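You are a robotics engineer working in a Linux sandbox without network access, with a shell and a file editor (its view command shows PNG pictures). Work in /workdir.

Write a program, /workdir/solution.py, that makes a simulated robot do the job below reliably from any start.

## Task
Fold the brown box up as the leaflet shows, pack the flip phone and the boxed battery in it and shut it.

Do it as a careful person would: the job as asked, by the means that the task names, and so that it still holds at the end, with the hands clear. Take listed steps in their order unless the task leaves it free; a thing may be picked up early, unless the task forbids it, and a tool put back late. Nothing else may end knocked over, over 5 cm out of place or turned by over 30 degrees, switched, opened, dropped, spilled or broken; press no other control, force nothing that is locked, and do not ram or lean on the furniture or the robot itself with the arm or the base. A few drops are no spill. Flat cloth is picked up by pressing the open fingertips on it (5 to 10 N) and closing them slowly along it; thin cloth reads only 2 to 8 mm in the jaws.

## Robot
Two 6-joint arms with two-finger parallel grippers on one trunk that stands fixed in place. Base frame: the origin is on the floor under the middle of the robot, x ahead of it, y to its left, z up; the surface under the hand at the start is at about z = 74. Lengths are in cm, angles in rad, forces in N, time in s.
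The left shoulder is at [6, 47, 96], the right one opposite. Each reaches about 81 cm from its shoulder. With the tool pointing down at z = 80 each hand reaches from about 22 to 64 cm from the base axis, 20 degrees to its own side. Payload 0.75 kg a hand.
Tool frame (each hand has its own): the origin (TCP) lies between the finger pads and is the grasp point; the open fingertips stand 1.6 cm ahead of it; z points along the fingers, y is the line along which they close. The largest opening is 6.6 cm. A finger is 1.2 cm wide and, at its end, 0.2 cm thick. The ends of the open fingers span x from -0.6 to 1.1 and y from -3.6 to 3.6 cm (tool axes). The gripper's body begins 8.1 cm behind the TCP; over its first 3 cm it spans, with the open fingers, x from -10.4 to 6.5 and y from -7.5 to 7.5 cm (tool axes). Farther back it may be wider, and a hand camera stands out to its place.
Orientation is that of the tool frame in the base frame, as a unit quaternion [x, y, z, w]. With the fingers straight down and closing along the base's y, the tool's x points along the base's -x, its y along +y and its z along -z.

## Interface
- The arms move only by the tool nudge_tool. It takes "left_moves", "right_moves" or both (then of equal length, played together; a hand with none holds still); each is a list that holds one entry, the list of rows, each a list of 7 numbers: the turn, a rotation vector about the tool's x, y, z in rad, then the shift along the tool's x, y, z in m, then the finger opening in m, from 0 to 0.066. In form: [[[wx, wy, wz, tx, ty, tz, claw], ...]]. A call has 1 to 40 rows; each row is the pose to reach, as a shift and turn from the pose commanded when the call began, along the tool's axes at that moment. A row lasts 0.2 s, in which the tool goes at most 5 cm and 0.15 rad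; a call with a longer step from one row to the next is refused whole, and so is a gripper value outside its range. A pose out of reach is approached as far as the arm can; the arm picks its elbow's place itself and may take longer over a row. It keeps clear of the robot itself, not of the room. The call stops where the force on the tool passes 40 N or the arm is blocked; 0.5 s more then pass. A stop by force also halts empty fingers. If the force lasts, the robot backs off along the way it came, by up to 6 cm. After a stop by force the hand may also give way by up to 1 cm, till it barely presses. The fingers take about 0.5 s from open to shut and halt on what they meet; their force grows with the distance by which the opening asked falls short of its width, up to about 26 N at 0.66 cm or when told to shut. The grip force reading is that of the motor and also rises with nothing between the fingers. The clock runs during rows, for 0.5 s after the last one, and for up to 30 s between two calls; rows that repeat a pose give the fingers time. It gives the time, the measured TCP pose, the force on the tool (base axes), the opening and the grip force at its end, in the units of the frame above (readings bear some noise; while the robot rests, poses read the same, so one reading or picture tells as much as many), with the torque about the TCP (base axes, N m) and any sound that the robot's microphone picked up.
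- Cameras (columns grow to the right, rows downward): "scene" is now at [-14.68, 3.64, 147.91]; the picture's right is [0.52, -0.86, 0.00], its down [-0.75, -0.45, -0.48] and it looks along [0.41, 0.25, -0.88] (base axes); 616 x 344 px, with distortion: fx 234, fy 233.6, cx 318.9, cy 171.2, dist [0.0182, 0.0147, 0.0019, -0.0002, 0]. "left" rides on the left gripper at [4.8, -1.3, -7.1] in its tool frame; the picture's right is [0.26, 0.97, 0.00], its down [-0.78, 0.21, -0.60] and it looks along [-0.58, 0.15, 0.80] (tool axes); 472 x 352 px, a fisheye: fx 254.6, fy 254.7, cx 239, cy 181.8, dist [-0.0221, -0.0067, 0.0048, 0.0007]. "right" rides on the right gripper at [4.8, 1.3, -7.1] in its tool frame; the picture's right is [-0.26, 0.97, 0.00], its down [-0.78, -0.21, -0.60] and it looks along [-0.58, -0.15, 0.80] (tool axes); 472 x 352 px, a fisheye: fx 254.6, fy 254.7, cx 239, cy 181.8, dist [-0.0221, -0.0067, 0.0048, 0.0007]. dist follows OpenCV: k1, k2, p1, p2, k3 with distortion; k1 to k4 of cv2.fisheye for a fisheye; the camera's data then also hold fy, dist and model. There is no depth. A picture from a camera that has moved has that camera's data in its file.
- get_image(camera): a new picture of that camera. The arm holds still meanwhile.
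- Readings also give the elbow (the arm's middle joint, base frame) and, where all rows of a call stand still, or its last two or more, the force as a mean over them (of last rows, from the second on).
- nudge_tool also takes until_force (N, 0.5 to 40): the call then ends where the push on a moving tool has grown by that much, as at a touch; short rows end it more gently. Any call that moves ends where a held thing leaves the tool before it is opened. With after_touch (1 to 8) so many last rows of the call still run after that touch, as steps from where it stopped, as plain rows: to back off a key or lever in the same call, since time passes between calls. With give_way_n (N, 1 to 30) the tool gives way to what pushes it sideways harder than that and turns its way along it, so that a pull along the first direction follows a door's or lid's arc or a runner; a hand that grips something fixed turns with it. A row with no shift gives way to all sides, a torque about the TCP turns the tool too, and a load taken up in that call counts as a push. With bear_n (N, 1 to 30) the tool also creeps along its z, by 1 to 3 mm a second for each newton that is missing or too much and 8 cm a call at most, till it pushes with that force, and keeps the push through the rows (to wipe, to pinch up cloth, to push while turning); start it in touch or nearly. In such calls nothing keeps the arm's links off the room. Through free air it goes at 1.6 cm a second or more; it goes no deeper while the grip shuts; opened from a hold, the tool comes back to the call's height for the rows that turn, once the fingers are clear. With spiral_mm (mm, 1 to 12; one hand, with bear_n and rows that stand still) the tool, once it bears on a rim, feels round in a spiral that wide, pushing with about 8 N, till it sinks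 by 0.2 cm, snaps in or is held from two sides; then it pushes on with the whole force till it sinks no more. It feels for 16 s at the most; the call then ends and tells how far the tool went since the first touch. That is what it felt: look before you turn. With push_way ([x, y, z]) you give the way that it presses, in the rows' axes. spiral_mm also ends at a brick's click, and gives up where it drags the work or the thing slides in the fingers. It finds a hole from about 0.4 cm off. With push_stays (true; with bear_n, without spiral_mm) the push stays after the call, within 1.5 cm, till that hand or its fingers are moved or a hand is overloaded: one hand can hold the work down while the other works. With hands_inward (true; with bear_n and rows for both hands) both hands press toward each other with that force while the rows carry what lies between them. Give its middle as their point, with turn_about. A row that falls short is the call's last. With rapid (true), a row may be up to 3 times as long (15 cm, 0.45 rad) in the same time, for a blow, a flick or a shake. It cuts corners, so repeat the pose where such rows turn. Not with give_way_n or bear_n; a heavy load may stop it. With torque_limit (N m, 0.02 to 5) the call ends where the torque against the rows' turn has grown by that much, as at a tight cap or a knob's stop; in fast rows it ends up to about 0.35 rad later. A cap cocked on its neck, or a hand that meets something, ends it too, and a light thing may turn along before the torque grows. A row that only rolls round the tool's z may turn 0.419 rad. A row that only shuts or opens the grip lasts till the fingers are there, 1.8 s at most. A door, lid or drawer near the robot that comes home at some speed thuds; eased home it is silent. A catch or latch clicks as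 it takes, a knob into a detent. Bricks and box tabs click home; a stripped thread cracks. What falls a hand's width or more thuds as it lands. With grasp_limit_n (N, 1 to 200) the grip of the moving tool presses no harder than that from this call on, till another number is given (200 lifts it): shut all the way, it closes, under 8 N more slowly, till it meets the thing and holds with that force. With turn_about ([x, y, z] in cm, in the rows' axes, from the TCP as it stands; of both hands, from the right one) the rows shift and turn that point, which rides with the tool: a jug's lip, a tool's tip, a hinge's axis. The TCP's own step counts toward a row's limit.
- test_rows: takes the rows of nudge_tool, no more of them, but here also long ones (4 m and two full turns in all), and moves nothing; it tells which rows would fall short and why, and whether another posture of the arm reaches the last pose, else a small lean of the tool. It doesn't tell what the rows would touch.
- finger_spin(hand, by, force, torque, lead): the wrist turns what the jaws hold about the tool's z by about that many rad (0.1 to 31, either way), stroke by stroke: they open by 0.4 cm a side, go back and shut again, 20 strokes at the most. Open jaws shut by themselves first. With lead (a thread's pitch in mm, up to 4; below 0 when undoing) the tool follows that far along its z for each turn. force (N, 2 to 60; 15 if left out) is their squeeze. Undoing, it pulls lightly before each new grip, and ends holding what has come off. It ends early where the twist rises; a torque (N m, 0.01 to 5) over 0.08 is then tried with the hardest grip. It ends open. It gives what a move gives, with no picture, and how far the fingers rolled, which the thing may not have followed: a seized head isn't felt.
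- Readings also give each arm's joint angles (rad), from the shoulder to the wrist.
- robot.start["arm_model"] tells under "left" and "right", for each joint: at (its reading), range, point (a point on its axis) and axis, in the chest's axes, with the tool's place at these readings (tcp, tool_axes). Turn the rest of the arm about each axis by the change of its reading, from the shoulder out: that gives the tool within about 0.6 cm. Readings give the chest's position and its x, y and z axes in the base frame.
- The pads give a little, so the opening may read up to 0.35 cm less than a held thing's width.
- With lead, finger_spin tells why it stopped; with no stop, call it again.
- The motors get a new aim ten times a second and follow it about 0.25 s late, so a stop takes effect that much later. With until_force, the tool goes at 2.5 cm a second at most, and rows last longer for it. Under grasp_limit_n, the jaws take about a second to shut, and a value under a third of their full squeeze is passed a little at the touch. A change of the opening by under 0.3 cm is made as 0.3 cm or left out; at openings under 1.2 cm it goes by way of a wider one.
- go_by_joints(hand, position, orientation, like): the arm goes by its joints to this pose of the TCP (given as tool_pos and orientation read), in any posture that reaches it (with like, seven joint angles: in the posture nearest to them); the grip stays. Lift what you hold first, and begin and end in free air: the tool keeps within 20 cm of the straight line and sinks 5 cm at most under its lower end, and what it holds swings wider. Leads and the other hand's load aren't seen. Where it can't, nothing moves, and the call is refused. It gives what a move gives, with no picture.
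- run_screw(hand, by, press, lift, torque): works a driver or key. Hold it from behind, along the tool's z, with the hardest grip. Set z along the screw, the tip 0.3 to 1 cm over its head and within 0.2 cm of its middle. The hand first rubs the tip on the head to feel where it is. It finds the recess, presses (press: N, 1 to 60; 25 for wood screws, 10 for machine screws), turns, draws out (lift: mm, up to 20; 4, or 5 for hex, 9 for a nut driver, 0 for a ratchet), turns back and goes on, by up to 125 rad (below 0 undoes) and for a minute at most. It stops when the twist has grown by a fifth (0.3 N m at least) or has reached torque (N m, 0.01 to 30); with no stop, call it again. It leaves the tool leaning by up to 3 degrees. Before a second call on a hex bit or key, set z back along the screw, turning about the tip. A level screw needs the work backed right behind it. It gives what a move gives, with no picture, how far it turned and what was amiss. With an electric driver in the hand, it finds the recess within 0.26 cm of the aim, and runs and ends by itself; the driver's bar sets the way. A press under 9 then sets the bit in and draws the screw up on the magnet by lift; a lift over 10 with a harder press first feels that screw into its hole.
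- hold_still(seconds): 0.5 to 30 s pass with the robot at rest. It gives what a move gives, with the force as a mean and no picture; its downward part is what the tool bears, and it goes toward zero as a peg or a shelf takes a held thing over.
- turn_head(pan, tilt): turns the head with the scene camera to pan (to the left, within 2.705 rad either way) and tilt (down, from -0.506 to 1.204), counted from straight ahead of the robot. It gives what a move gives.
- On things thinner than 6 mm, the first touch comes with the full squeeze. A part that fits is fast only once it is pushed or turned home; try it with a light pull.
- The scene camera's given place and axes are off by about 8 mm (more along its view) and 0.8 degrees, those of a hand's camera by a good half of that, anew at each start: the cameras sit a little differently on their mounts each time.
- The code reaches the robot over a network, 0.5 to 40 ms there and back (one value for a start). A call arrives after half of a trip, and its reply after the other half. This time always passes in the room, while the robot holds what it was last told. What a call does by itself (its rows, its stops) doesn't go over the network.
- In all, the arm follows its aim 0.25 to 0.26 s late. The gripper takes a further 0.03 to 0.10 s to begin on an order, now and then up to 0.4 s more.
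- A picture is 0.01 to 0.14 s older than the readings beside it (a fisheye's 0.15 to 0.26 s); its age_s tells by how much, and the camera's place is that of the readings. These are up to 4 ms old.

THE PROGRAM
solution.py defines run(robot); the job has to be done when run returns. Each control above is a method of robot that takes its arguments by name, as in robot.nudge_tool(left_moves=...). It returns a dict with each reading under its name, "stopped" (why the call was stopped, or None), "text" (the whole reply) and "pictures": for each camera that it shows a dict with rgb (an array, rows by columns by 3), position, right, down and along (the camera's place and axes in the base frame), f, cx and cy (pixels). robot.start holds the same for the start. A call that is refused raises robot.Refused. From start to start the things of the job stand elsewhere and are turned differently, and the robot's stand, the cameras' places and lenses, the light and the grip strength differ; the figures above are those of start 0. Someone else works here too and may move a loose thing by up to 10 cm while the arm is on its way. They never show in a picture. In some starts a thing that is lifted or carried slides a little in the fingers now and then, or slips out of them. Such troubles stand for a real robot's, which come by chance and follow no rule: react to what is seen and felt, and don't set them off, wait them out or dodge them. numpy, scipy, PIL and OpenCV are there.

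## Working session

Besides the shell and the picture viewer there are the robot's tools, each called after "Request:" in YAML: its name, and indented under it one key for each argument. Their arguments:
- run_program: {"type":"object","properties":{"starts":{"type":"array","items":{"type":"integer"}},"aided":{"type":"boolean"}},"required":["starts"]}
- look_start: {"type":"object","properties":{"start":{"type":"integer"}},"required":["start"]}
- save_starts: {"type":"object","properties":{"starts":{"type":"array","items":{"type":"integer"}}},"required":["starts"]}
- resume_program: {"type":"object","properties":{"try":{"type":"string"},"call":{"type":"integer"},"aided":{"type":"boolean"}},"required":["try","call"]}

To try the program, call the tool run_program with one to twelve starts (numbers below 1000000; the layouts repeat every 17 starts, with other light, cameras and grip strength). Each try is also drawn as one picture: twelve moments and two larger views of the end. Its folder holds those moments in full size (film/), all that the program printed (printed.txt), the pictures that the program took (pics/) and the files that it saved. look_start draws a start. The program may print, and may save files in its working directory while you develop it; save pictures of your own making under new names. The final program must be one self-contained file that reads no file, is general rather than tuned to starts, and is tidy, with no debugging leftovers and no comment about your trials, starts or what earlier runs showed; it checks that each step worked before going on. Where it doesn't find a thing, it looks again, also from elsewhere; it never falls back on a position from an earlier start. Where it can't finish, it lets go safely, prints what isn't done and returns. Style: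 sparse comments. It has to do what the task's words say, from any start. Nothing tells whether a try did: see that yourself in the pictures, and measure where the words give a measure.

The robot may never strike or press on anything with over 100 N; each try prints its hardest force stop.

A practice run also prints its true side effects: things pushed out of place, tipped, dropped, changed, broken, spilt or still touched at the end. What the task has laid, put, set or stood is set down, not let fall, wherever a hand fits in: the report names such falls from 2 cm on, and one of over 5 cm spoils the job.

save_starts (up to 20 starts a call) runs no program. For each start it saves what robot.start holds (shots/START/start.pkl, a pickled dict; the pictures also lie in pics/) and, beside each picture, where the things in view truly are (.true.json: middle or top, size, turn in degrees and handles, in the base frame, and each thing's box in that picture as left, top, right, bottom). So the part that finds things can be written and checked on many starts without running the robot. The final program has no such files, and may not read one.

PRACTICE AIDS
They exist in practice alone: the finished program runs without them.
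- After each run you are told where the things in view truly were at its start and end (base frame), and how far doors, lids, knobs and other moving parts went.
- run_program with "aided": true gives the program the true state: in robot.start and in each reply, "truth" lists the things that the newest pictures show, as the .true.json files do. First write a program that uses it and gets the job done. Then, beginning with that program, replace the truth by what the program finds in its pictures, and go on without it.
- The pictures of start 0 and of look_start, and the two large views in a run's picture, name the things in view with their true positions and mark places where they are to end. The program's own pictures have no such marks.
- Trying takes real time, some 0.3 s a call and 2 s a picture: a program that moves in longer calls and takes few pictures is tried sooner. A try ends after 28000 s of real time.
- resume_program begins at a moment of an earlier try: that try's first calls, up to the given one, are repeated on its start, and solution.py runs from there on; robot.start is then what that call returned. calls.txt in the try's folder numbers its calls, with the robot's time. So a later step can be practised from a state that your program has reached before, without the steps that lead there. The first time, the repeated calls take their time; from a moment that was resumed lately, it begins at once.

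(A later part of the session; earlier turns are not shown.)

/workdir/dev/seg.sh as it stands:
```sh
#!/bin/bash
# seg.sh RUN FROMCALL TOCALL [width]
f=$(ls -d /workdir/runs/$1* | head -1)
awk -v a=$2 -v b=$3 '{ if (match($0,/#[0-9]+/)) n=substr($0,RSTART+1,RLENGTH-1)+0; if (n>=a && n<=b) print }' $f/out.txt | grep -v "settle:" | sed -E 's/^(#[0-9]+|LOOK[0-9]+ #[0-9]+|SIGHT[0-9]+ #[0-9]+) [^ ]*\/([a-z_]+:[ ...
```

```bash
cd /workdir && cat dev/hooks.py; dev/seg.sh 045_start9 453 470 260
```

```text
# ======== dev hooks
import sys,os,pickle,base64,traceback,zlib
np.set_printoptions(precision=2,suppress=True,linewidth=200)
OUT=open('out.txt','w'); LOOKS=[]; MARKS={}; ST=dict(n=0,T=[],job=None,ang={},pose=None)
def log(*a): print(*a,file=OUT,flush=True)
def abbr(n): return ''.join(w[0] if w!='wing' else 'W' for w in n.split())
def take_truth(r):
    if r.get('truth'):
        ST['T']=r['truth']; ST['fresh']=set()
        for t in r['truth']:
            if t['name']=='brown box': ST['pose']=np.r_[t['centre'][:2],t['yaw']+90]; ST['tilt']=t['tilt']; ST['fresh'].add('pose')
            elif 'now' in t and t['name'].startswith('brown box'): ST['ang'][t['name'][10:]]=t['now']; ST['fresh'].add(t['name'][10:])
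class Proxy:
    def __init__(s,robot): s.r=robot; s.start=robot.start; s.Refused=robot.Refused
    def __getattr__(s,name):
        def f(**kw):
            old=dict(ST['ang']); r=getattr(s.r,name)(**kw); ST['n']+=1; take_truth(r)
            extra=[l for l in r['text'].split('\n') if l.strip() and not l.startswith(('t:','left_','right_','chest','head pan','left joints','right joints','stops so far'))]
            if extra and name!='get_image': log('   ! #%d'%ST['n'],' | '.join(extra)[:200])
            return r
        return f
def where(): return '/'.join('%s:%d'%(f.name,f.lineno) for f in traceback.extract_stack() if 'solution' in f.filename and f.name not in('run','attempt','path','drive','drive_','where','<module>','track_','look','look_','shift','view','locate_','<lambda>'))[-46:]
_drive=Rig.drive; SHOWN={}
def drive_(s,paths,*a,**k):
    try: return _drive(s,paths,*a,**k)
    finally:
        job=ST['job']; ch=' '.join('%s=%.0f'%(abbr(n),v) for n,v in ST['ang'].items() if abs(v-SHOWN.get(n,0))>1.5); SHOWN.update({n:v for n,v in ST['ang'].items() if abs(v-SHOWN.get(n,0))>1.5})
        if ST['pose'] is not None and (abs(ST['pose']-SHOWN.get('pose',0))>[.15,.15,1.5]).any(): SHOWN['pose']=ST['pose']; ch+=' box%s'%ST['pose']
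        if ST.get('tilt'): ch+=' TILT%d'%ST['tilt']
        for h in paths: log('#%d'%ST['n'],where(),h.side[0],job.local(h.at(h.tip)).round(1),'e',((h.at(h.tip)-h.p-h.R@h.tip)@job.axes).round(1),'g%.2f'%h.width(),'F',np.round(s.reading[h.side+'_contact_force']),ch)
Rig.drive=drive_
def pack_view(v):
    p={k:x for k,x in v.picture.items() if k!='rgb'}; p['png']=cv2.imencode('.png',v.picture['rgb'])[1]
    return dict(pic=p,side=v.hand and v.hand.side,way=v.way.copy() if v.hand else None,read={k:x for k,x in ST['job'].rig.reading.items() if k not in('pictures','text','truth')})
_track=Job.track; _fit=Tracker.fit
def fit_(s,views):
    r=_fit(s,views); ST['fit']=r; return r
Tracker.fit=fit_
def track_(s,views):
    tr=s.tracker; rec=dict(n=ST['n'],where=where(),views=[pack_view(v) for v in views],x=tr.x.copy(),P=tr.P.copy(),fl=dict(tr.finger_looks),places={t.name:tuple(p) for t,p in s.places.items()},ang=dict(ST['ang']),pose=ST['pose'],fresh=set(ST.get('fresh',())),T=ST['T'])
    ok=_track(s,views); x=ST['fit'][0]; rec['post']=x; LOOKS.append(rec); msg=''
    if ST['pose'] is not None:
        msg='dpose %s'%(np.r_[x[:2],np.degrees(x[2])]-ST['pose']).round(1)
        for n,v in ST['ang'].items():
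            i=tr.index(n); e=np.degrees(x[i])-v
            if n in ST['fresh'] and (abs(e)>2.5 or rec['P'][i,i]>rad(3)**2): msg+=' %s=%.0f(%+.1f)'%(abbr(n),v,e)
            if FIX and n in ST['fresh'] and abs(e)>FIX: tr.assume(i,rad(v),rad(1)); msg+='FIXED'
    else: msg='pose %s '%s.pose().round(1)+' '.join('%s=%.0f'%(abbr(n),np.degrees(x[tr.index(n)])) for n in tr.blank.names[1:] if rec['P'][tr.index(n),tr.index(n)]>rad(2)**2)
    log('LOOK%d #%d'%(len(LOOKS)-1,ST['n']),where(),'ok' if ok else 'FAILED',np.array(ST['fit'][2]),msg)
    if not ok and FIX and 'pose' in ST['fresh']:
        tr.assume(np.arange(3),np.r_[ST['pose'][:2],rad(ST['pose'][2])],np.r_[.2,.2,rad(.7)]); _track(s,views); log('   refit',np.array(ST['fit'][2])); return True
    return ok
Job.track=track_
_loc=locate_finely; SIGHTS=[]
def locate_(tracker,view,thing,*a):
    r=_loc(tracker,view,thing,*a); t=[t for t in ST['T'] if t['name']==thing.name]; msg=''
    if t: msg='err %s %.0f'%(r[0].p+UP*thing.height/2-t[0]['centre'],wrap(r[0].heading-t[0]['yaw']-90*(thing is BATTERY)))
    SIGHTS.append(dict(n=ST['n'],view=pack_view(view),x=tracker.x.copy(),thing=thing.name,args=a,t=t,r=(tuple(r[0]),r[1])))
    log('SIGHT%d #%d'%(len(SIGHTS)-1,ST['n']),where(),thing.name,r[0].p.round(1),r[0].heading,'%.2f'%r[1],msg); return r
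locate_finely=locate_
def mark(job,name):
    log('MARK',name,ST['n'],'t=%.0f'%job.rig.reading['t'])
    MARKS[name]=zlib.compress(pickle.dumps(dict(n=ST['n'],x=job.tracker.x,P=job.tracker.P,lj=job.tracker.last_joints,fl=job.tracker.finger_looks,casts=job.casts,places={t.name:tuple(p) for t,p in job.places.items()},ang=ST['ang'],pose=ST['pose'],
        extra={k:v for k,v in job.__dict__.items() if isinstance(v,(int,float,bool,str,set))},clicks=job.rig.clicks,read={k:v for k,v in job.rig.reading.items() if k not in('pictures','text','truth','arm_model')},
        hands={h.side:dict({k:v for k,v in h.__dict__.items() if k not in('rig','chain')},chain=h.chain.__dict__) for h in(job.left,job.right)})))
def marked(name):
    f=getattr(Job,name)
    def g(s,*a,**k):
        key=name+''.join('_'+(abbr(x) if isinstance(x,str) else x.name[0] if isinstance(x,Thing) else '') for x in a[:2] if isinstance(x,(str,Thing))); i=0
        while key+'.%d'%i in MARKS: i+=1
        mark(s,key+'.%d'%i); return f(s,*a,**k)
    g.__name__='where'; g.__code__=g.__code__.replace(co_name='where'); setattr(Job,name,g)
for name in 'survey clear_table fold_sides fold_ears fold_ear fold_front raise_front_wall roll_hem seat_hem press_hem fold_lid_flaps fold pack_things pack move_box shut swing_lid tuck_flap'.split():
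    if hasattr(Job,name): marked(name)
_recover=Job.recover
def recover_(s):
    log('TROUBLE #%d'%ST['n'],sys.exc_info()[1],[f'{f.name}:{f.lineno}' for f in traceback.extract_tb(sys.exc_info()[2])][1:7]); ST['troubles']=ST.get('troubles',0)+1
    if ST['troubles']>MAXTROUBLE: raise SystemExit
    return _recover(s)
Job.recover=recover_
_init=Job.__init__
def init_(s,robot):
    take_truth(robot.start)
    if not SAVED: _init(s,Proxy(robot)); ST['job']=s; return
    m=min((pickle.loads(zlib.decompress(base64.b64decode(b))) for b in SAVED),key=lambda m:abs(m['read']['t']-robot.start['t'])+10*sum(norm(np.subtract(m['read'][k],robot.start[k])) for k in('left_tool_pos','right_tool_pos'))); P=Proxy(robot); P.start=dict(robot.start,pictures={})
    ci=Chain.__init__; Chain.__init__=lambda c,start,side: c.__dict__.update(m['hands'][side]['chain']); _init(s,P); Chain.__init__=ci
    for h in(s.left,s.right): h.__dict__.update({k:v for k,v in m['hands'][h.side].items() if k!='chain'})
    tr=s.tracker; tr.found=True; tr.x,tr.P,tr.last_joints,tr.finger_looks=m['x'],m['P'],m['lj'],m['fl']; s.casts=m['casts']; s.__dict__.update(m['extra']); s.rig.clicks=m['clicks']
    s.places={t:Place(*m['places'][t.name]) for t in(PHONE,BATTERY) if t.name in m['places']}; ST.update(n=m['n'],job=s,ang=m['ang'],pose=m['pose']); take_truth(robot.start)
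Job.__init__=init_
_steps=Job.steps
Job.steps=lambda s: PLAN(s,_steps(s))
_run=run
def run(robot):
    try: _run(robot)
    except SystemExit: log('GAVE UP')
    except Exception: log('CRASH',traceback.format_exc()); raise
    finally:
        job=ST['job']; log('END t=%.0f'%job.rig.reading['t'],{abbr(k):round(v) for k,v in ST['ang'].items()})
        pickle.dump(dict(looks=LOOKS,sights=SIGHTS,casts=job.casts,chains={h.side:h.chain.__dict__ for h in(job.left,job.right)}),open('looks.pkl','wb')); pickle.dump(MARKS,open('marks.pkl','wb'))
LOOK65 #453 bend:1174 ok [0.97 0.96] dpose [-0 -0.2 -0.6] iw=86(+3.2) rlW=62(+0.4)
MARK move_box.17 453 t=671
#454 bend:1144 l [16.4 -5.6 4.4] e [0.2 -0.3 0.1] g6.60 F [2 -1 2] 
#457 bend:1146 l [16.3 -5.2 0.3] e [0.1 0.1 0 ] g6.60 F [6 -4 16] 
#458 bend:1148 l [16.3 -5.1 0.3] e [0.1 0.1 0 ] g4.65 F [5 -3 11] rlW=70
#459 bend:1164 l [16.3 -4.9 0.2] e [0.1 0.5 -0 ] g2.38 F [7 -1 16] rlW=139 box[37.1 2.9 79 ]
 ! #460 left hand out of reach, approached as far as the arm can: row 1 (row 1: the arm can't take that pose from this posture; short by 0.0 cm and 0.07 rad)
#460 bend:1167 l [16.2 -5.1 2.4] e [0 0 0] g2.55 F [-1 1 1] rlW=134
TROUBLE #460 a pose was out of reach ['where:1808', 'fold_lid_flaps:1195', 'where:1808', 'fold:1185', 'bend:1167', 'path:195']
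#461 withdraw:1696 l [16.4 -4.3 2 ] e [0.2 0.9 -0.4] g1.12 F [6 -3 8] rlW=159 box[36.7 3.1 80 ]
#462 withdraw:1697 l [16.4 -4.6 2.4] e [0.2 0.5 -0 ] g2.33 F [-0 1 4] rlW=129
#463 withdraw:1698 l [16.5 -0.1 8 ] e [0.3 2.7 -2.6] g2.35 F [4 -3 -5] rlW=85 box[34.1 3 91 ]
#464 travel:216 l [16.6 0 9.7] e [0.4 2.7 -2.6] g2.35 F [4 -3 -4] 
#465 travel:225 l [36.2 12.9 19.7] e [0.3 2.8 -3.1] g6.60 F [6 -3 0] 
LOOK66 #468 recover:1723 ok [0.99 0.98 0.98] dpose [0.1 -0.1 -0.3] iw=86(+3.1) rlW=85(+0.6)
MARK fold_lid_flaps.1 468 t=692
MARK fold_rlW.1 468 t=692
MARK move_box.18 468 t=692
 ! #469 left hand out of reach, approached as far as the arm can: row 18 (row 18: the arm would meet the robot's body; short by 1.0 cm and 0.017 rad)
#469 travel:225 l [0.6 11 6.1] e [0 0 0] g6.60 F [-3 8 2] 
TROUBLE #469 a pose was out of reach ['where:1808', 'fold_lid_flaps:1195', 'where:1808', 'fold:1184', 'where:1808', 'move_box:1084']
#470 withdraw:1696 l [-0.5 11 6.7] e [-1.1 0 0.6] g6.60 F [-3 9 1] 
```

```bash
cd /workdir && grep -h "out of reach" runs/0[34]*/out.txt | grep "!" | cut -c1-230 | sort | uniq | head -40; dev/seg.sh 045_start0 277 400 170
```

```text
   ! #208 left hand out of reach, approached as far as the arm can: row 1 (row 1: the arm can't take that pose from this posture; short by 0.0 cm and 0.052 rad)
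   ! #460 left hand out of reach, approached as far as the arm can: row 1 (row 1: the arm can't take that pose from this posture; short by 0.0 cm and 0.07 rad)
   ! #469 left hand out of reach, approached as far as the arm can: row 18 (row 18: the arm would meet the robot's body; short by 1.0 cm and 0.017 rad)
   ! #499 left hand out of reach, approached as far as the arm can: row 1 (row 1: the arm can't take that pose from this posture; short by 0.0 cm and 0.07 rad)
   ! #545 left hand out of reach, approached as far as the arm can: row 1 (row 1: the arm can't take that pose from this posture; short by 0.0 cm and 0.07 rad)
   ! #547 left hand out of reach, approached as far as the arm can: row 1 (row 1: the arm can't take that pose from this posture; short by 0.0 cm and 0.07 rad)
   ! left hand out of reach, approached as far as the arm can: row 1 (row 1: the arm would meet the robot's body; short by 0.3 cm and 0.0 rad)
   ! left hand out of reach, approached as far as the arm can: row 1 (row 1: the arm would meet the robot's body; short by 1.2 cm and 0.035 rad)
   ! left hand out of reach, approached as far as the arm can: row 1 (row 1: the arm would meet the robot's body; short by 1.3 cm and 0.035 rad)
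   ! left hand out of reach, approached as far as the arm can: row 1 (row 1: the arm would meet the robot's body; short by 1.6 cm and 0.035 rad)
   ! left hand out of reach, approached as far as the arm can: row 3 (row 3: the arm would meet the robot's body; short by 1.7 cm and 0.052 rad)
   ! left hand out of reach, approached as far as the arm can: row 6 (row 6: the arm would meet the robot's body; short by 1.0 cm and 0.035 rad)
#277 travel:225 r [-25.1 3.3 18.9] e [-0 -0 0.1] g6.57 F [6 5 1] 
MARK move_box.11 277 t=408
#278 travel:225 r [-8.7 0.1 9 ] e [0.3 0.1 0 ] g6.57 F [-5 -5 3] 
LOOK45 #280 approach:982 ok [0.98 0.98] dpose [0.2 0.2 0.3]
#281 hold_down:1096 r [-8.3 0.1 1.7] e [0.2 0.1 0.2] g6.57 F [-4 -4 3] 
#284 hold_down:1098 r [-8.3 -0 0.5] e [0.2 -0 0.2] g6.51 F [0 5 18] 
MARK fold_ear.2 284 t=416
#285 travel:225 l [8.3 9.5 8.6] e [-0.1 -0.2 0.4] g4.49 F [4 -5 -3] 
#286 travel:227 l [8.5 12.2 6.7] e [0.2 0.3 0.2] g4.49 F [-1 2 2] 
LOOK46 #288 approach:982 ok [0.98 0.98] dpose [0.1 0.1 0.5] lbe=-20(+0.8)
#289 fold_ear:1233 l [8.5 12.2 5.2] e [0.2 0.3 -0.3] g4.49 F [0 -1 2] 
#292 fold_ear:1235 l [8.9 12.3 0.7] e [0.6 0.4 -0.9] g4.49 F [-1 0 3] 
#293 fold_ear:1239 l [6.1 6.3 1.5] e [1 0.2 -0.6] g4.49 F [-4 8 2] fw=2 ls=89 lbe=95 TILT2
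#294 fold_ear:1240 l [9.1 8.4 6.2] e [0.8 0.4 -0.3] g4.49 F [0 1 -5] fw=-0 ls=86 lbe=46
LOOK47 #296 fold_ear:1259 ok [0.98 0.98] dpose [0.1 0.1 0.6] lbe=46(+0.5)
#297 travel:213 l [9.6 9.3 6 ] e [0.8 0.4 -0.5] g0.42 F [4 -5 -4] 
#298 fold_ear:1248 l [9.5 9.4 0.9] e [0.7 0.5 -0.8] g0.42 F [0 -0 3] 
#299 fold_ear:1250 l [6.1 6.4 1.5] e [0.6 0.3 -0.6] g4.46 F [-4 6 2] lbe=95
#300 fold_ear:1252 l [3.3 8 1.5] e [0.7 0.3 -0.6] g1.77 F [-2 8 2] ls=84 lbe=156
#302 fold_ear:1256 l [7.3 6.7 6.2] e [0.5 0.3 -0.3] g4.58 F [2 -4 -4] lbe=91
LOOK48 #304 fold_ear:1259 ok [0.99 0.98] dpose [0.1 0.2 0.7] lbe=91(+0.4)
MARK fold_ear.3 304 t=443
#305 travel:225 l [9.7 -8.3 7.7] e [1 0.5 -0.4] g4.58 F [-7 5 2] 
#306 travel:227 l [9.5 -10.5 5.7] e [1 0.5 -0.8] g4.58 F [-4 2 3] 
LOOK49 #308 approach:982 ok [0.97 0.97] dpose [0.1 0.2 0.6] rbe=-1(-0.3)
#309 fold_ear:1233 l [9.5 -10.2 4.1] e [0.9 0.8 -1.4] g4.58 F [2 -0 2] 
#312 fold_ear:1235 l [9.2 -9.9 0.3] e [0.6 0.9 -1.3] g4.60 F [0 1 6] 
#313 fold_ear:1239 l [6.5 -5.8 0.7] e [1.3 0.5 -1.4] g4.58 F [-5 8 3] rs=85 rbe=106 fw=2 box[36.7 2.8 88 ] TILT2
#314 fold_ear:1240 l [9 -7.4 4.9] e [0.7 0.9 -1.6] g4.58 F [-1 -0 -4] rs=81 rbe=52 fw=-0
LOOK50 #316 fold_ear:1259 ok [0.99 0.97] dpose [0.1 0.2 -0.1] rbe=52(+0.5)
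#317 travel:213 l [9.6 -8 5.3] e [0.9 0.7 -1.2] g2.58 F [-6 4 2] 
#318 fold_ear:1248 l [9.5 -7.9 0.4] e [0.8 0.7 -1.3] g0.55 F [1 -0 5] 
#319 fold_ear:1250 l [6.2 -5.3 1.1] e [0.7 0.9 -1 ] g4.42 F [-6 6 2] rs=76 rbe=90
#320 fold_ear:1252 l [5.2 -8.5 1.2] e [2.6 -0.7 -0.9] g1.81 F [-7 16 4] rs=80 rbe=99 box[37.1 2.4 85 ] TILT1
#322 fold_ear:1256 l [7.5 -5.7 5.5] e [0.7 0.9 -1 ] g4.56 F [4 -2 -5] rs=81 rbe=55
LOOK51 #324 fold_ear:1259 ok [0.93 0.97] dpose [0.1 0.2 0.1] rbe=55(+0.3)
#325 travel:213 l [9.2 -7.8 5.5] e [0.6 0.8 -1 ] g1.93 F [-2 1 2] 
#326 fold_ear:1248 l [9.3 -7.5 0.4] e [0.6 1 -1.3] g0.53 F [-1 1 2] 
#327 fold_ear:1250 l [6.2 -5.3 1.1] e [0.7 0.9 -1 ] g4.50 F [-7 7 1] rs=77 rbe=91 box[37.3 2.3 85 ]
#328 fold_ear:1252 l [5.5 -8.3 1.1] e [2.9 -0.5 -1 ] g1.81 F [-7 15 4] rs=79 rbe=99 box[37.5 2.1 83 ]
#330 fold_ear:1256 l [7.7 -5.7 5.2] e [0.9 0.8 -1.3] g4.59 F [3 -2 -4] rs=76 rbe=57
LOOK52 #332 fold_ear:1259 ok [0.94 0.95] dpose [0.1 0.2 -0 ] rbe=57(+0.7)
#333 travel:213 l [9.6 -7.5 4.9] e [1 1.1 -1.6] g1.59 F [8 -5 -2] 
#334 fold_ear:1248 l [9.4 -7.7 0.5] e [0.8 0.8 -1.2] g0.57 F [0 0 3] 
#335 fold_ear:1250 l [6.2 -5.4 1 ] e [0.7 1 -1.1] g4.50 F [-8 9 3] rbe=91
#336 fold_ear:1252 l [5.6 -8.4 1.1] e [2.9 -0.4 -1 ] g1.81 F [-8 16 5] rbe=98 TILT1
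#338 fold_ear:1256 l [7.7 -5.6 5.4] e [0.9 1.2 -1.1] g4.56 F [-1 0 -4] rs=78 rbe=59
LOOK53 #340 fold_ear:1259 ok [0.89 0.98] dpose [0.1 0.1 0.4] rbe=59(+0.9)
#341 travel:213 l [9.3 -7.3 5 ] e [0.8 1.2 -1.5] g2.43 F [9 -6 -4] 
#342 fold_ear:1248 l [9.2 -7.4 0.4] e [0.6 1 -1.3] g0.53 F [1 -1 3] 
#343 fold_ear:1250 l [6.2 -5.3 1 ] e [0.7 1 -1.1] g4.46 F [-8 9 4] rbe=92
#344 fold_ear:1252 l [5.6 -8.3 1.1] e [3 -0.4 -1 ] g1.84 F [-7 16 5] rbe=98 box[37.7 2 82 ] TILT1
#346 fold_ear:1256 l [7.5 -5.5 5.1] e [0.7 1.2 -1.4] g4.58 F [4 -1 -4] rbe=60 box[37.4 2.2 84 ]
LOOK54 #348 fold_ear:1259 ok [0.83 0.96] dpose [0.2 0.1 -0.4] rbe=60(+0.9)
TROUBLE #348 the right back ear does not stay in ['where:1808', 'fold_ears:1271', 'where:1808', 'fold_ear:1260']
#349 withdraw:1696 r [-8.4 -0 2.3] e [0.3 -0 0.1] g6.57 F [-1 -0 -3] 
#350 withdraw:1697 r [-8.3 -0.1 2.4] e [0.3 -0 0.1] g6.57 F [1 0 -2] 
#351 withdraw:1698 r [-11.1 0.2 10.1] e [0.1 0.3 -0.2] g6.57 F [-2 -1 -5] 
#352 withdraw:1696 l [8.3 -6.7 5.3] e [0.7 1.2 -1.5] g4.58 F [9 -6 -3] 
#353 withdraw:1697 l [8.3 -6.7 5.4] e [0.7 1.3 -1.5] g5.78 F [9 -7 -4] 
#354 withdraw:1698 l [9.4 -6.7 14.3] e [0.7 1.3 -1.4] g5.78 F [1 -1 -4] 
#355 travel:216 r [-11.1 0.2 11.8] e [0.1 0.3 -0.3] g6.57 F [-1 0 -5] 
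#356 travel:225 r [-24.8 3 18.8] e [-0 0.2 -0.1] g6.57 F [6 4 -0] 
#357 travel:225 l [38.4 7 22.2] e [1.2 0.2 -0.6] g6.58 F [7 -2 1] 
LOOK55 #360 recover:1723 ok [1 1 0.98] dpose [0.2 0.1 0.6]
MARK fold_ears.1 360 t=526
MARK move_box.12 360 t=526
#361 travel:225 r [-8.7 0.3 8.8] e [0.3 0.3 -0.2] g6.57 F [-5 -5 3] 
LOOK56 #363 approach:982 ok [0.99 0.98] dpose [0.2 0.1 0.6]
#364 hold_down:1096 r [-8.4 0.2 1.5] e [0.1 0.2 0.1] g6.57 F [-4 -6 4] 
#367 hold_down:1098 r [-8.1 0.1 0.5] e [0.4 0.1 0.2] g6.51 F [1 5 20] 
MARK fold_ear.4 367 t=534
MARK fold_ear.5 367 t=534
#368 travel:225 l [8.1 -4.2 7.1] e [-0.4 1.9 -1.1] g4.49 F [-6 6 2] 
#369 travel:227 l [8.2 -6.6 5.1] e [-0.1 1.7 -1.4] g4.49 F [-4 2 2] 
LOOK57 #371 approach:982 ok [1 0.97] dpose [0.1 0.1 -0.3]
#372 travel:213 l [9.2 -7.1 5.1] e [0.7 1.4 -1.4] g1.98 F [-7 6 2] 
#373 fold_ear:1248 l [9.1 -7.2 0.3] e [0.5 1.2 -1.4] g0.55 F [-3 3 10] 
#374 fold_ear:1250 l [6 -4.7 0.4] e [0.6 1.6 -1.7] g4.53 F [-11 11 4] rs=81 rbe=85 box[37.7 2.1 82 ]
#375 fold_ear:1252 l [4.2 -6.9 0.4] e [1.6 1 -1.7] g2.52 F [-7 10 6] rbe=90 box[38.9 1.1 75 ]
#377 fold_ear:1256 l [7.5 -5.5 4.9] e [0.7 1.1 -1.6] g4.59 F [6 -4 -4] rs=79 rbe=60
LOOK58 #379 fold_ear:1259 FAILED [0.06 0.32] dpose [-1.5 1.4 9.1] rbe=60(+19.8)
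LOOK59 #379 find_box:976 ok [0.99] dpose [0.1 0.1 0.5] rbe=60(+5.8)
LOOK60 #379 fold_ear:1259 ok [1 0.99] dpose [0.1 0.1 0.4] rbe=60(+3.8)
#380 travel:213 l [8.8 -6.5 4.8] e [0.3 1.7 -1.7] g2.08 F [-6 4 1] 
#381 fold_ear:1248 l [9.2 -6.5 0.3] e [0.7 1.6 -1.4] g0.49 F [-13 11 16] 
#382 fold_ear:1250 l [7.5 -5.4 0.4] e [2.1 0.8 -1.7] g4.54 F [-10 13 11] box[39.5 0.6 71 ]
#383 fold_ear:1252 l [6.5 -8 0.3] e [3.9 -0.1 -1.8] g1.69 F [-7 15 10] rbe=40
#385 fold_ear:1256 l [7.9 -4.8 3.3] e [1.1 1.8 -3.2] g4.54 F [1 -1 -4] rs=81 rbe=57
LOOK61 #387 fold_ear:1259 ok [0.84 0.99] dpose [0.1 0.1 0.9] rbe=57(-0.2)
#388 travel:213 l [9.5 -6.6 3.8] e [0.9 1.9 -2.7] g2.53 F [-12 8 2] 
#389 fold_ear:1248 l [9.5 -6.5 0.3] e [0.8 2 -1.4] g0.24 F [-9 9 26] box[39.6 0.4 70 ]
#390 fold_ear:1250 l [8.5 -5.5 0.4] e [3 0.7 -1.7] g4.30 F [-10 17 23] box[40.1 0 67 ]
#390 fold_ear:1252 l [8.5 -5.5 0.4] e [3 0.7 -1.7] g4.30 F [-10 17 23] 
TROUBLE #390 the left hand cannot reach [50 3 78] ['where:1808', 'fold_ears:1271', 'where:1808', 'fold_ear:1252', 'path:195', 'drive_:1762']
#391 withdraw:1696 r [-7.5 0.1 2.4] e [0.3 0.1 0.2] g6.57 F [-4 -3 -0] 
#392 withdraw:1697 r [-7.5 0.1 2.4] e [0.3 0.1 0.2] g6.57 F [-3 -3 -1] 
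#393 withdraw:1698 r [-10.1 -0.3 9.9] e [0.2 0.2 -0.4] g6.57 F [-2 -1 -5] box[40.2 -0.2 66 ]
#394 withdraw:1696 l [8.4 -7.9 1.9] e [0 0.1 0 ] g4.42 F [12 -9 22] 
#395 withdraw:1697 l [8.5 -8.1 2 ] e [0.1 -0.1 0 ] g5.50 F [10 -8 20] box[39.9 0 66 ]
#396 withdraw:1698 l [10.4 -5.8 5.8] e [0.9 2.3 -5 ] g5.62 F [-0 -1 -4] box[38.5 1.5 68 ]
#397 travel:216 r [-10.1 -0.5 11.6] e [0.1 0.1 -0.4] g6.57 F [-0 -0 -4] 
#398 travel:225 r [-23.9 -0.2 18.7] e [-0 -0 -0.1] g6.57 F [6 4 -2] 
#399 travel:216 l [10.4 -5.9 7.1] e [0.9 2.1 -5 ] g5.62 F [1 -1 -4] 
#400 travel:225 l [37 17.9 20.3] e [1.3 0.6 -2.6] g6.60 F [6 -1 1] 
```

```bash
cd /workdir && dev/seg.sh 045_start6 511 725 150 | grep -v -E "travel:|carry_box|approach" | head -120
```

```text
LOOK83 #511 bend:1174 ok [1 0.99] dpose [0.2 0.3 1.4] wt=90(+5.4) llW=98(-0.7)
MARK fold_lf.0 511 t=777
MARK move_box.25 511 t=777
#515 bend:1144 l [17.8 0.1 1.1] e [-0 0.1 -0.1] g6.60 F [-0 -2 3] 
#517 bend:1146 l [17.9 -0.1 0.1] e [0.1 -0.1 -0.2] g6.55 F [4 -6 15] 
#518 bend:1148 l [17.7 -0 0.2] e [-0.1 -0 -0.1] g5.52 F [5 11 18] box[38.9 2 73 ]
#519 bend:1155 l [15.7 0.6 -0.2] e [-2.2 0.6 -0.5] g4.03 F [-3 2 13] box[37.9 -0.1 74 ]
#520 bend:1171 l [16.5 0.1 6.2] e [0.2 0.1 -0.3] g6.55 F [6 -6 -4] box[38.1 -0.5 74 ]
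LOOK85 #522 bend:1174 ok [0.95 0.99] dpose [0.2 0.4 0.9] wt=90(+5.5) lf=0(+0.1)
MARK move_box.26 522 t=794
#538 bend:1144 l [17.5 -0.2 1.4] e [-0.3 -0.2 0.2] g6.58 F [1 -1 2] 
#541 bend:1146 l [18 -0.1 0.1] e [0.2 -0.1 -0.2] g6.60 F [4 -5 14] 
#542 bend:1148 l [17.6 0.1 0.1] e [-0.2 0.1 -0.2] g5.54 F [2 12 15] box[38.3 2.1 74 ]
#543 bend:1155 l [15.8 0.7 -0.2] e [-2.1 0.7 -0.5] g4.03 F [-4 1 14] box[37.3 0.1 75 ]
#544 bend:1171 l [16.5 0.3 6.1] e [0.1 0.3 -0.4] g6.59 F [7 -5 -4] box[37.5 -0.2 75 ]
LOOK89 #546 bend:1174 ok [0.95 0.99] dpose [0.3 0.4 1.2] wt=90(+5.6) lf=1(-0.2)
MARK move_box.27 546 t=830
#547 bend:1144 l [18 -0 1.1] e [0.2 -0 -0.1] g6.59 F [2 -1 1] 
#550 bend:1146 l [17.8 0.2 0.1] e [-0 0.2 -0.2] g6.54 F [2 -5 12] 
#551 bend:1148 l [17.7 0 0.2] e [-0.1 0 -0.1] g5.51 F [0 15 18] box[37.5 -0.5 76 ]
#552 bend:1155 l [16.1 1 -0.2] e [-1.9 1 -0.4] g4.01 F [-5 2 12] box[36.6 -2.7 77 ]
#553 bend:1171 l [16.8 0.3 6.5] e [0.2 0.3 0 ] g6.59 F [5 -6 -4] lf=2 box[36.9 -3 77 ]
LOOK90 #555 bend:1174 ok [0.97 0.99] dpose [0.3 0.3 0.9] wt=90(+6.0) lf=2(+0.4)
MARK move_box.28 555 t=843
#571 bend:1144 l [17.5 0 1.5] e [-0.3 0 0.2] g6.58 F [-2 0 2] 
#574 bend:1146 l [18.1 0.1 0.1] e [0.3 0.1 -0.2] g6.60 F [-2 -2 16] 
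#575 bend:1148 l [17.7 0.1 0.2] e [-0.1 0.1 -0.1] g5.57 F [-0 15 18] box[38.4 2.2 74 ]
#576 bend:1155 l [15.8 0.6 -0.2] e [-2.1 0.6 -0.4] g4.03 F [-4 1 14] box[37.5 0.2 75 ]
#577 bend:1171 l [16.6 0.1 6.1] e [0.2 0.1 -0.4] g6.56 F [7 -6 -4] box[37.8 -0.1 75 ]
LOOK94 #579 bend:1174 ok [0.93 0.99] dpose [0.2 0.3 0.5] wt=90(+6.3) lf=1(-0.1)
MARK move_box.29 579 t=879
#580 bend:1144 l [18 -0 1.2] e [0.3 -0 -0.1] g6.56 F [2 -0 2] 
#583 bend:1146 l [17.9 -0.1 0.1] e [0.1 -0.1 -0.2] g6.60 F [3 -4 12] 
#584 bend:1148 l [17.3 0.1 0.1] e [-0.5 0.1 -0.2] g5.56 F [5 11 16] box[37.8 -0.9 76 ]
#585 bend:1155 l [15.3 0.8 -0.2] e [-2.2 0.8 -0.4] g4.22 F [-4 2 12] lf=4 box[36.5 -2.9 76 ]
#586 bend:1171 l [15.9 0.2 6.4] e [0.1 0.2 -0.1] g6.60 F [6 -6 -4] box[36.9 -3.3 76 ]
LOOK95 #588 bend:1174 ok [1 0.98] dpose [0.3 0.3 1 ] wt=90(+6.3) lf=4(+0.5)
MARK move_box.30 588 t=892
#605 bend:1144 l [17.6 0 1.4] e [-0.2 0 -0 ] g6.58 F [-0 0 3] 
#607 bend:1146 l [17.9 0.2 0.2] e [0.1 0.2 -0.1] g6.52 F [-3 -3 15] 
#608 bend:1148 l [18 -0 0.3] e [0.2 -0 -0 ] g5.51 F [0 15 19] 
#609 bend:1155 l [16.1 0.5 -0.2] e [-2.2 0.5 -0.4] g3.72 F [-4 1 12] box[37.4 0.1 75 ]
#610 bend:1171 l [16.7 -0.1 6.4] e [0 -0.1 -0.1] g6.60 F [6 -4 -4] box[37.8 -0.4 75 ]
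LOOK99 #612 bend:1174 ok [1 0.99] dpose [0.3 0.3 1.1] wt=90(+6.4) lf=4(+0.0)
MARK move_box.31 612 t=928
#629 bend:1144 l [17.6 -0.1 1.8] e [-0.2 -0.1 0.4] g6.58 F [-0 -2 3] 
#631 bend:1146 l [17.9 0.3 0.1] e [0.1 0.3 -0.2] g6.60 F [-3 -0 18] 
#632 bend:1148 l [17.7 0.1 0.2] e [-0.1 0.1 -0.1] g5.60 F [-3 17 22] box[38.3 2 74 ]
#633 bend:1155 l [15.8 0.5 -0.2] e [-2.1 0.5 -0.5] g3.91 F [-4 1 13] lf=7 box[37.5 -0.4 74 ]
#634 bend:1171 l [16.5 0.2 6.3] e [0.1 0.2 -0.2] g6.60 F [2 -3 -3] box[37.7 -0.8 74 ]
LOOK103 #636 bend:1174 ok [1 0.99] dpose [0.2 0.4 1.3] wt=90(+6.5) lf=7(-0.4)
MARK move_box.32 636 t=964
#653 bend:1144 l [17.5 -0.1 1.7] e [-0.2 -0.1 0.1] g6.58 F [1 -1 2] 
#655 bend:1146 l [17.9 0.2 0.1] e [0.2 0.2 -0.1] g6.60 F [0 -3 14] 
#656 bend:1148 l [17.4 0.2 0.1] e [-0.4 0.2 -0.1] g5.56 F [-2 14 16] box[38.4 1.9 75 ]
#657 bend:1155 l [15.6 0.8 -0.2] e [-2.1 0.8 -0.4] g4.06 F [-4 1 11] box[37.3 -0.2 75 ]
#658 bend:1171 l [16.4 0.3 6.1] e [0.2 0.3 -0.4] g6.60 F [3 -4 -5] box[37.6 -0.6 75 ]
LOOK107 #660 bend:1174 ok [0.99 0.98] dpose [0.3 0.4 0.9] wt=90(+6.6) lf=7(+0.2)
MARK move_box.33 660 t=1000
#677 bend:1144 l [17.5 -0.1 1.9] e [-0.2 -0.1 0.3] g6.58 F [0 -1 2] 
#679 bend:1146 l [17.9 0.2 0.2] e [0.1 0.2 -0.1] g6.50 F [2 -4 19] 
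#680 bend:1148 l [18.2 -0 0.2] e [0.5 -0 -0 ] g5.51 F [2 15 21] box[38.5 2.8 73 ]
#681 bend:1155 l [16.5 0.5 -0.2] e [-2 0.5 -0.4] g3.50 F [-1 -2 14] lf=12 box[37.8 0.1 75 ]
#682 bend:1171 l [17.3 0 6.2] e [0.2 0 -0.3] g6.60 F [6 -5 -3] box[37.9 -0.2 75 ]
LOOK111 #684 bend:1174 ok [1 0.99] dpose [0.3 0.4 0.9] wt=90(+6.6) lf=12(+0.6)
MARK move_box.34 684 t=1036
#685 bend:1144 l [18 0.1 1.9] e [0.3 0.1 -0 ] g6.60 F [1 -0 2] 
#688 bend:1146 l [17.7 0.2 0.1] e [-0 0.2 -0.2] g6.60 F [1 -1 16] 
#689 bend:1148 l [17.8 0.2 0.1] e [0.1 0.2 -0.2] g6.02 F [-4 1 17] 
#690 bend:1155 l [17.3 0.1 -0.3] e [-0.5 0.1 -0.5] g3.28 F [3 1 16] lbe=89 lf=103
#691 bend:1171 l [17.9 0.3 6 ] e [-0 0.3 -0.5] g6.60 F [6 -6 -2] lf=52
LOOK112 #693 bend:1174 ok [0.98 0.98] dpose [0.3 0.4 1 ] ls=90(-2.6) wt=90(+6.6) lf=52(+0.1)
MARK pack_things.0 693 t=1050
MARK move_box.35 693 t=1050
MARK pack_b.0 707 t=1072
SIGHT6 #708 find:1425 boxed battery [51 -13.5 74 ] 90 0.61 err [0.39 0.65 0 ] 2
SIGHT7 #710 sight:1460 boxed battery [51 -13.8 74 ] 88 0.86 err [0.38 0.43 0 ] 0
SIGHT8 #712 sight:1460 boxed battery [51 -13.7 74 ] 90 0.86 err [0.37 0.47 0 ] 2
#713 take:1489 r [-16.1 -14 2.6] e [0.1 0 -0.2] g5.99 F [1 1 2] 
#716 take:1491 r [-16.3 -13.7 0.3] e [-0.1 0.3 -0.1] g5.98 F [-10 -4 5] 
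#717 take:1492 r [-16.5 -14 1.9] e [0.1 0.1 -0 ] g0.00 F [-3 -0 3] 
TROUBLE #717 the jaws missed the boxed battery ['where:1808', 'pack_things:1572', 'where:1808', 'pack:1551', 'take:1494']
#718 withdraw:1696 r [-16.5 -14.1 1.9] e [-0 -0.1 -0 ] g0.00 F [-0 -0 2] 
#719 withdraw:1697 r [-16.5 -14.1 1.9] e [0 -0.1 -0 ] g1.20 F [-1 -1 3] 
#720 withdraw:1698 r [-18.2 -14 10.3] e [-0.1 0 -0.2] g1.20 F [0 1 -4] 
LOOK115 #725 recover:1723 ok [1 0.96 0.96] dpose [0.2 0.3 1.1] wt=90(+7.4)
MARK pack_things.1 725 t=1090
MARK move_box.36 725 t=1090
MARK pack_b.1 725 t=1090
```

```bash
cd /workdir && dev/seg.sh 045_start6 725 895 170 | grep -v -E "travel:" | head -150
```

```text
LOOK115 #725 recover:1723 ok [1 0.96 0.96] dpose [0.2 0.3 1.1] wt=90(+7.4)
MARK pack_things.1 725 t=1090
MARK move_box.36 725 t=1090
MARK pack_b.1 725 t=1090
SIGHT9 #726 find:1425 boxed battery [43.9 -10.3 74 ] 90 0.66 err [0.41 0.6 0 ] 2
SIGHT10 #728 sight:1460 boxed battery [43.8 -10.7 74.3] 90 0.84 err [0.32 0.18 0.28] 2
SIGHT11 #730 sight:1460 boxed battery [43.7 -10.8 74.3] 88 0.83 err [0.22 0.08 0.28] 0
#731 take:1489 r [-13.4 -6.7 5.6] e [0.1 0.1 -0.1] g5.10 F [0 1 3] 
#732 take:1491 r [-13.6 -6.7 0.8] e [-0.1 0 0.2] g5.10 F [-1 0 2] 
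#733 take:1492 r [-13.9 -6.7 2.3] e [0 0 0.1] g4.08 F [2 1 4] 
#734 carry:1508 r [0.3 -4.4 5.5] e [-0.1 0.1 -0.4] g4.08 F [-8 -10 1] 
SIGHT12 #737 sight:1460 boxed battery [41.8 2.8 79.3] 86 0.54 err [0.04 -0.39 0.31] -2
LOOK116 #739 pack:1555 ok [1 0.95] dpose [0.2 0.3 1 ] wt=90(+7.6)
#740 pack:1559 r [0.8 -4.4 5.6] e [0 0.2 -0 ] g4.08 F [-10 -9 2] 
#741 pack:1560 r [0.8 -4.4 1.5] e [-0 0.1 -0 ] g4.08 F [-1 -0 4] 
#742 set_down:1515 r [1.3 -5.1 1.2] e [0.5 -0.2 0.7] g4.08 F [-9 -8 6] box[37.7 2.6 88 ]
#743 set_down:1517 r [1.2 -5.2 1 ] e [0.4 -0.3 0.4] g4.98 F [-2 -0 -1] box[38.1 2.4 90 ]
#744 set_down:1519 r [0.4 -5.1 8.2] e [0 -0.2 -0.5] g4.98 F [-1 1 -5] 
#745 set_down:1520 r [0.3 -5.1 8.4] e [-0 -0.2 -0.3] g6.58 F [2 2 -3] 
SIGHT13 #746 sight:1460 boxed battery [43 4.5 74.3] 92 0.88 err [0.07 0.63 -0.02] 2
LOOK117 #748 pack:1565 ok [1 0.94] dpose [0.2 0.4 0.4] wt=90(+7.7)
SIGHT14 #749 find:1425 boxed battery [43.4 4.5 74 ] 94 0.71 err [0.47 0.55 -0.3 ] 4
SIGHT15 #751 sight:1460 boxed battery [43 4.4 74.3] 90 0.87 err [0.12 0.46 -0.02] 0
SIGHT16 #753 sight:1460 boxed battery [43 4.4 74.3] 90 0.86 err [0.12 0.49 -0.02] 0
#754 take:1489 r [1.5 -4.7 5 ] e [-0.1 0 -0.6] g5.08 F [13 12 -4] 
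#756 take:1491 r [1.7 -4.7 1.3] e [0.2 -0 0.7] g5.08 F [-7 -6 4] 
#757 take:1492 r [1.5 -4.8 2.9] e [0.4 -0 0.7] g4.09 F [-2 -4 6] 
#758 carry:1508 r [0.4 -4.6 5.4] e [0 -0.1 -0.5] g4.09 F [11 13 -4] box[37.9 2.2 89 ]
SIGHT17 #760 sight:1460 boxed battery [42.6 1.8 79.6] 90 0.51 err [0.08 -0.67 0.6 ] 0
LOOK118 #762 pack:1555 ok [1 0.94] dpose [0.3 0.4 1.4] wt=90(+7.7)
#763 pack:1559 r [1.9 -4.8 6.7] e [0.1 -0.1 0.8] g4.09 F [-10 -11 1] 
#764 pack:1560 r [2.4 -4.5 2.6] e [0.6 0.2 1.1] g4.09 F [-0 0 6] rbe=72
#767 set_down:1515 r [2 -4.9 0.9] e [0.2 0.2 0.4] g4.08 F [-10 -11 16] box[38.4 1.1 90 ]
#768 set_down:1517 r [2 -5 0.4] e [0.2 0.1 -0.3] g5.00 F [3 5 2] rbe=65 box[39.1 0.9 92 ]
#769 set_down:1519 r [0.4 -5.4 6.4] e [-0.9 -0.3 -2.3] g4.98 F [-0 1 -4] box[39.1 0.7 91 ]
#770 set_down:1520 r [0.5 -5.5 6.7] e [-0.8 -0.4 -2 ] g6.58 F [8 7 -4] 
SIGHT18 #771 sight:1460 boxed battery [43.6 4 74.3] 92 0.84 err [0.12 0.37 -0.02] 1
LOOK119 #773 pack:1565 ok [0.96 0.94] dpose [0.2 0.5 1.1] wt=90(+7.8) rbe=66(+23.5)
SIGHT19 #774 find:1425 boxed battery [44 4.2 74 ] 94 0.59 err [0.53 0.64 -0.3 ] 3
SIGHT20 #776 sight:1460 boxed battery [43.7 4.2 74.3] 92 0.89 err [0.23 0.55 -0.02] 1
SIGHT21 #778 sight:1460 boxed battery [43.6 4.2 74.3] 90 0.88 err [0.14 0.58 -0.02] -1
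#779 take:1489 r [2.4 -4.5 4.6] e [-0.5 -0 -1.1] g5.08 F [12 12 -4] 
#782 take:1491 r [2.8 -4.4 1.1] e [-0.1 0.1 0.5] g5.08 F [-9 -10 3] 
#783 take:1492 r [2.5 -4.4 2.7] e [0.1 0 0.5] g4.09 F [-9 -10 5] box[39.1 0.9 92 ]
#784 carry:1508 r [0.3 -4.6 5.6] e [-0.1 -0.1 -0.3] g4.09 F [12 12 -3] rbe=72
SIGHT22 #786 sight:1460 boxed battery [43.7 0.9 79.6] 94 0.56 err [0.11 -0.32 0.29] 2
LOOK120 #788 pack:1555 ok [1 0.95] dpose [0.2 0.4 0.5] wt=90(+7.9) rbe=72(+17.2)
#789 pack:1559 r [1.3 -4.5 6.4] e [0.1 0.1 0.5] g4.09 F [-10 -11 1] 
#790 pack:1560 r [1.5 -4.6 1.8] e [0.3 0 0.3] g4.09 F [2 0 1] 
#793 set_down:1515 r [1.4 -5.2 1.1] e [0.2 -0.2 0.6] g4.09 F [-7 -5 6] box[39.3 1.1 92 ]
#794 set_down:1517 r [1.4 -5.2 0.8] e [0.2 -0.2 0.2] g4.99 F [8 8 -3] box[39.9 0.9 94 ]
#795 set_down:1519 r [0.6 -5 8.1] e [-0.2 -0 -0.6] g4.99 F [0 -0 -4] 
#796 set_down:1520 r [0.6 -5.1 8.4] e [-0.2 -0.1 -0.2] g6.59 F [-2 -2 -4] 
SIGHT23 #797 sight:1460 boxed battery [44.7 3 74.3] 92 0.86 err [0.2 0.47 -0.02] 0
LOOK121 #799 pack:1565 ok [0.98 0.98] dpose [0.2 0.5 0.3] wt=90(+8.0) rbe=72(+17.1)
TROUBLE #799 the boxed battery does not lie well in the box ['where:1808', 'pack_things:1572', 'where:1808', 'pack:1566']
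LOOK122 #804 recover:1723 ok [1 0.96 0.98] dpose [0.2 0.5 0.5] wt=90(+8.3)
MARK pack_things.2 804 t=1160
MARK pack_b.2 804 t=1160
MARK pack_f.0 804 t=1160
SIGHT24 #805 find:1425 flip phone [42.1 42.9 74 ] 348 0.65 err [-0.02 0.18 0 ] -3
SIGHT25 #807 sight:1460 flip phone [42.2 43.1 74 ] 352 0.86 err [0.07 0.38 0 ] 1
SIGHT26 #809 sight:1460 flip phone [42.2 43.1 74 ] 352 0.86 err [0.07 0.38 0 ] 1
#810 take:1489 l [41.3 -5.3 2.7] e [-0.2 0.1 -0.1] g6.58 F [1 0 4] 
#813 take:1491 l [41.4 -5.4 0.2] e [-0 -0 -0.1] g6.58 F [1 -1 3] 
#814 take:1492 l [41.4 -5.5 1.8] e [0 0.1 -0.1] g5.02 F [-3 0 3] 
#815 carry:1508 l [0.7 3.2 5.8] e [0.4 -0.2 -0.1] g5.02 F [-7 12 0] 
SIGHT27 #818 sight:1460 flip phone [36.9 1.5 79.7] 4 0.87 err [0.72 0.45 -0.22] 0
LOOK123 #820 pack:1555 ok [0.68 0.99] dpose [0.2 0.5 0.5] wt=90(+8.3) rbe=72(+17.1)
#821 pack:1559 l [0.3 3.6 5.9] e [0.1 -0 -0.1] g5.02 F [6 -7 -2] 
#822 pack:1560 l [0.4 3.6 1.5] e [0.2 -0 -0 ] g5.02 F [-1 3 2] 
#825 set_down:1515 l [-0.1 2.2 1.3] e [-0.4 -0.2 0.8] g5.02 F [-4 4 6] box[39.7 1 93 ]
#826 set_down:1517 l [-0.1 2.3 1.1] e [-0.3 -0.2 0.5] g5.92 F [-0 0 -1] 
#827 set_down:1519 l [0.4 2.2 8.3] e [0.1 -0 -0.4] g5.92 F [-0 0 -5] 
#828 set_down:1520 l [0.4 2.2 8.3] e [0.1 0 -0.4] g6.60 F [0 -2 -4] 
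SIGHT28 #829 sight:1460 flip phone [37.8 1.1 74.3] 4 0.84 err [0.46 0.47 -0.02] 1
LOOK124 #831 pack:1565 ok [0.69 0.98] dpose [0.2 0.5 1.2] wt=90(+8.3) rbe=72(+17.1)
MARK shut.0 833 t=1193
LOOK125 #836 approach:982 ok [0.96 0.96] dpose [0.2 0.5 1.2] wt=90(+8.4) rbe=72(+17.1)
#837 hold_hem:1584 r [-5.1 0.1 5.4] e [0 0.1 -0.2] g0.00 F [-3 -2 2] 
#840 hold_hem:1586 r [-5.2 -0.1 4.8] e [-0 -0.1 0.2] g0.00 F [2 -5 23] wt=94 iw=85
LOOK126 #844 approach:982 ok [0.99 0.95] dpose [0.2 0.5 1.2] rfe=90(+5.0) wt=95(+4.1) iw=84(+4.3) rbe=73(+17.0)
#845 lift_lid:1601 l [15.9 -8.2 6.1] e [-0.1 0.1 -0.1] g2.96 F [2 0 2] 
#848 lift_lid:1603 l [16.1 -8.1 2.9] e [0 0.2 -0 ] g2.96 F [1 -1 4] 
#849 lift_lid:1604 l [16.1 -8.3 2.9] e [0.1 0.1 -0 ] g0.18 F [-3 2 3] rlW=99
#850 lift_lid:1606 l [9.9 -9.3 10.3] e [1.8 -1 -0.4] g0.30 F [-12 19 -0] bw=11 rlW=91 l=44 box[39.9 1.2 90 ] TILT7
#852 lift_lid:1608 l [13.8 -8.2 7.1] e [0.3 0.1 -0.3] g2.96 F [9 -8 -3] rbe=75 bw=-0 rlW=96 l=18 box[39.1 1.5 93 ]
#853 lift_lid:1609 l [13.8 -8.2 13.2] e [0.3 0.1 -0.3] g2.96 F [0 -1 -4] 
LOOK127 #855 lift_lid:1611 ok [0.97 0.94] dpose [0.2 0.3 1.5] rfe=90(+4.8) wt=94(+4.3) iw=84(+4.1) rbe=75(+14.9) l=18(-14.7)
LOOK128 #859 approach:982 ok [0.99 0.94] dpose [0.2 0.3 1.6] rfe=90(+4.6) wt=94(+4.4) iw=84(+4.1) rbe=75(+14.8) l=18(-12.2)
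#860 lift_lid:1601 l [15.4 -8.3 8 ] e [-0 -0 0.2] g2.96 F [0 -1 3] 
#862 lift_lid:1603 l [15.6 -8.3 4.4] e [0.2 -0 -0.2] g2.96 F [2 0 2] 
#863 lift_lid:1604 l [15.7 -8.3 4.4] e [0.2 -0 -0.2] g0.20 F [-2 1 4] rlW=98
#864 lift_lid:1606 l [9.3 -8.7 10 ] e [1.3 -0.4 -0.7] g0.28 F [-15 20 -1] bw=13 rlW=90 l=57 TILT5
#866 lift_lid:1608 l [13.8 -8.3 7.1] e [0.3 0 -0.4] g2.98 F [8 -9 -4] rbe=77 bw=-1 rlW=96 l=26 box[38.6 1.8 95 ]
#867 lift_lid:1609 l [13.5 -8.4 13.1] e [0 -0.1 -0.4] g2.98 F [-0 -1 -4] 
LOOK129 #869 lift_lid:1611 ok [1 0.96] dpose [0.2 0.2 0.8] rfe=90(+5.1) wt=95(+4.3) iw=84(+4.3) rbe=77(+12.7) l=26(-12.3)
LOOK130 #873 approach:982 ok [0.99 0.95] dpose [0.2 0.3 0.8] rfe=90(+5.0) wt=95(+4.4) iw=84(+4.2) rbe=77(+12.7) l=26(-8.8)
#874 lift_lid:1601 l [15.6 -8.5 7.5] e [-0 -0.1 0.2] g2.98 F [1 -0 3] 
#876 lift_lid:1603 l [15.7 -8.3 4.3] e [0 -0 0.2] g2.98 F [1 -1 2] l=19
#877 lift_lid:1604 l [15.7 -8.3 4.3] e [0.1 -0 0.2] g0.20 F [-3 2 5] rlW=98
#878 lift_lid:1606 l [9.5 -8.7 9.8] e [1.4 -0.4 -0.8] g0.28 F [-14 19 -2] bw=15 rlW=90 l=57 lf=49 TILT4
#880 lift_lid:1608 l [13.8 -8.4 7.2] e [0.3 -0.1 -0.3] g2.98 F [8 -7 -4] rbe=79 bw=1 rlW=96 l=27 lf=46 box[38.3 2 96 ]
#881 lift_lid:1609 l [13.7 -8.3 13.2] e [0.2 -0 -0.3] g2.98 F [0 -2 -5] 
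LOOK131 #883 lift_lid:1611 ok [1 0.97] dpose [0.3 0.3 1.1] rfe=90(+5.0) wt=95(+4.3) iw=84(+4.3) rbe=79(+10.5) l=27(-7.6) lf=46(+4.8)
MARK swing_lid.0 883 t=1254
#886 swing_lid:1630 l [17.6 -0.3 2.6] e [-0.2 -0.3 0.3] g0.00 F [-3 3 3] l=28
#887 swing_lid:1635 l [0.8 -0.5 9.2] e [-0.6 -0.5 1.4] g6.50 F [-3 6 8] lbe=140 rbe=124 llW=131 rlW=145 l=133 lf=52
#888 swing_lid:1637 r [-12.2 -1.4 13 ] e [-0.1 -0.1 0.2] g0.00 F [-0 -1 -4] 
#889 swing_lid:1638 l [0.5 -0.3 8.8] e [-0.7 -0.3 1.5] g6.42 F [-5 6 16] lbe=142 llW=134 rlW=150
LOOK132 #891 swing_lid:1642 FAILED [0.86 0.35] dpose [0.3 0.2 1.2] lbe=142(-51.4) wt=95(+4.4) iw=84(+4.3) rbe=124(-35.0) llW=134(-37.4) bw=2(+87.6) rlW=151(-54.0) l=135(-
TROUBLE #891 the box is not where it should be ['where:1808', 'shut:1674', 'where:1808', 'swing_lid:1642', 'look:968']
GAVE UP
END t=1270 {'ls': 90, 'rfe': 90, 'lfe': 90, 'lbe': 142, 'rs': 90, 'wt': 95, 'fw': 89, 'iw': 84, 'rbe': 124, 'llW': 134, 'bw': 2, 'rlW': 151, 'l': 135, 'lf': 52}
```

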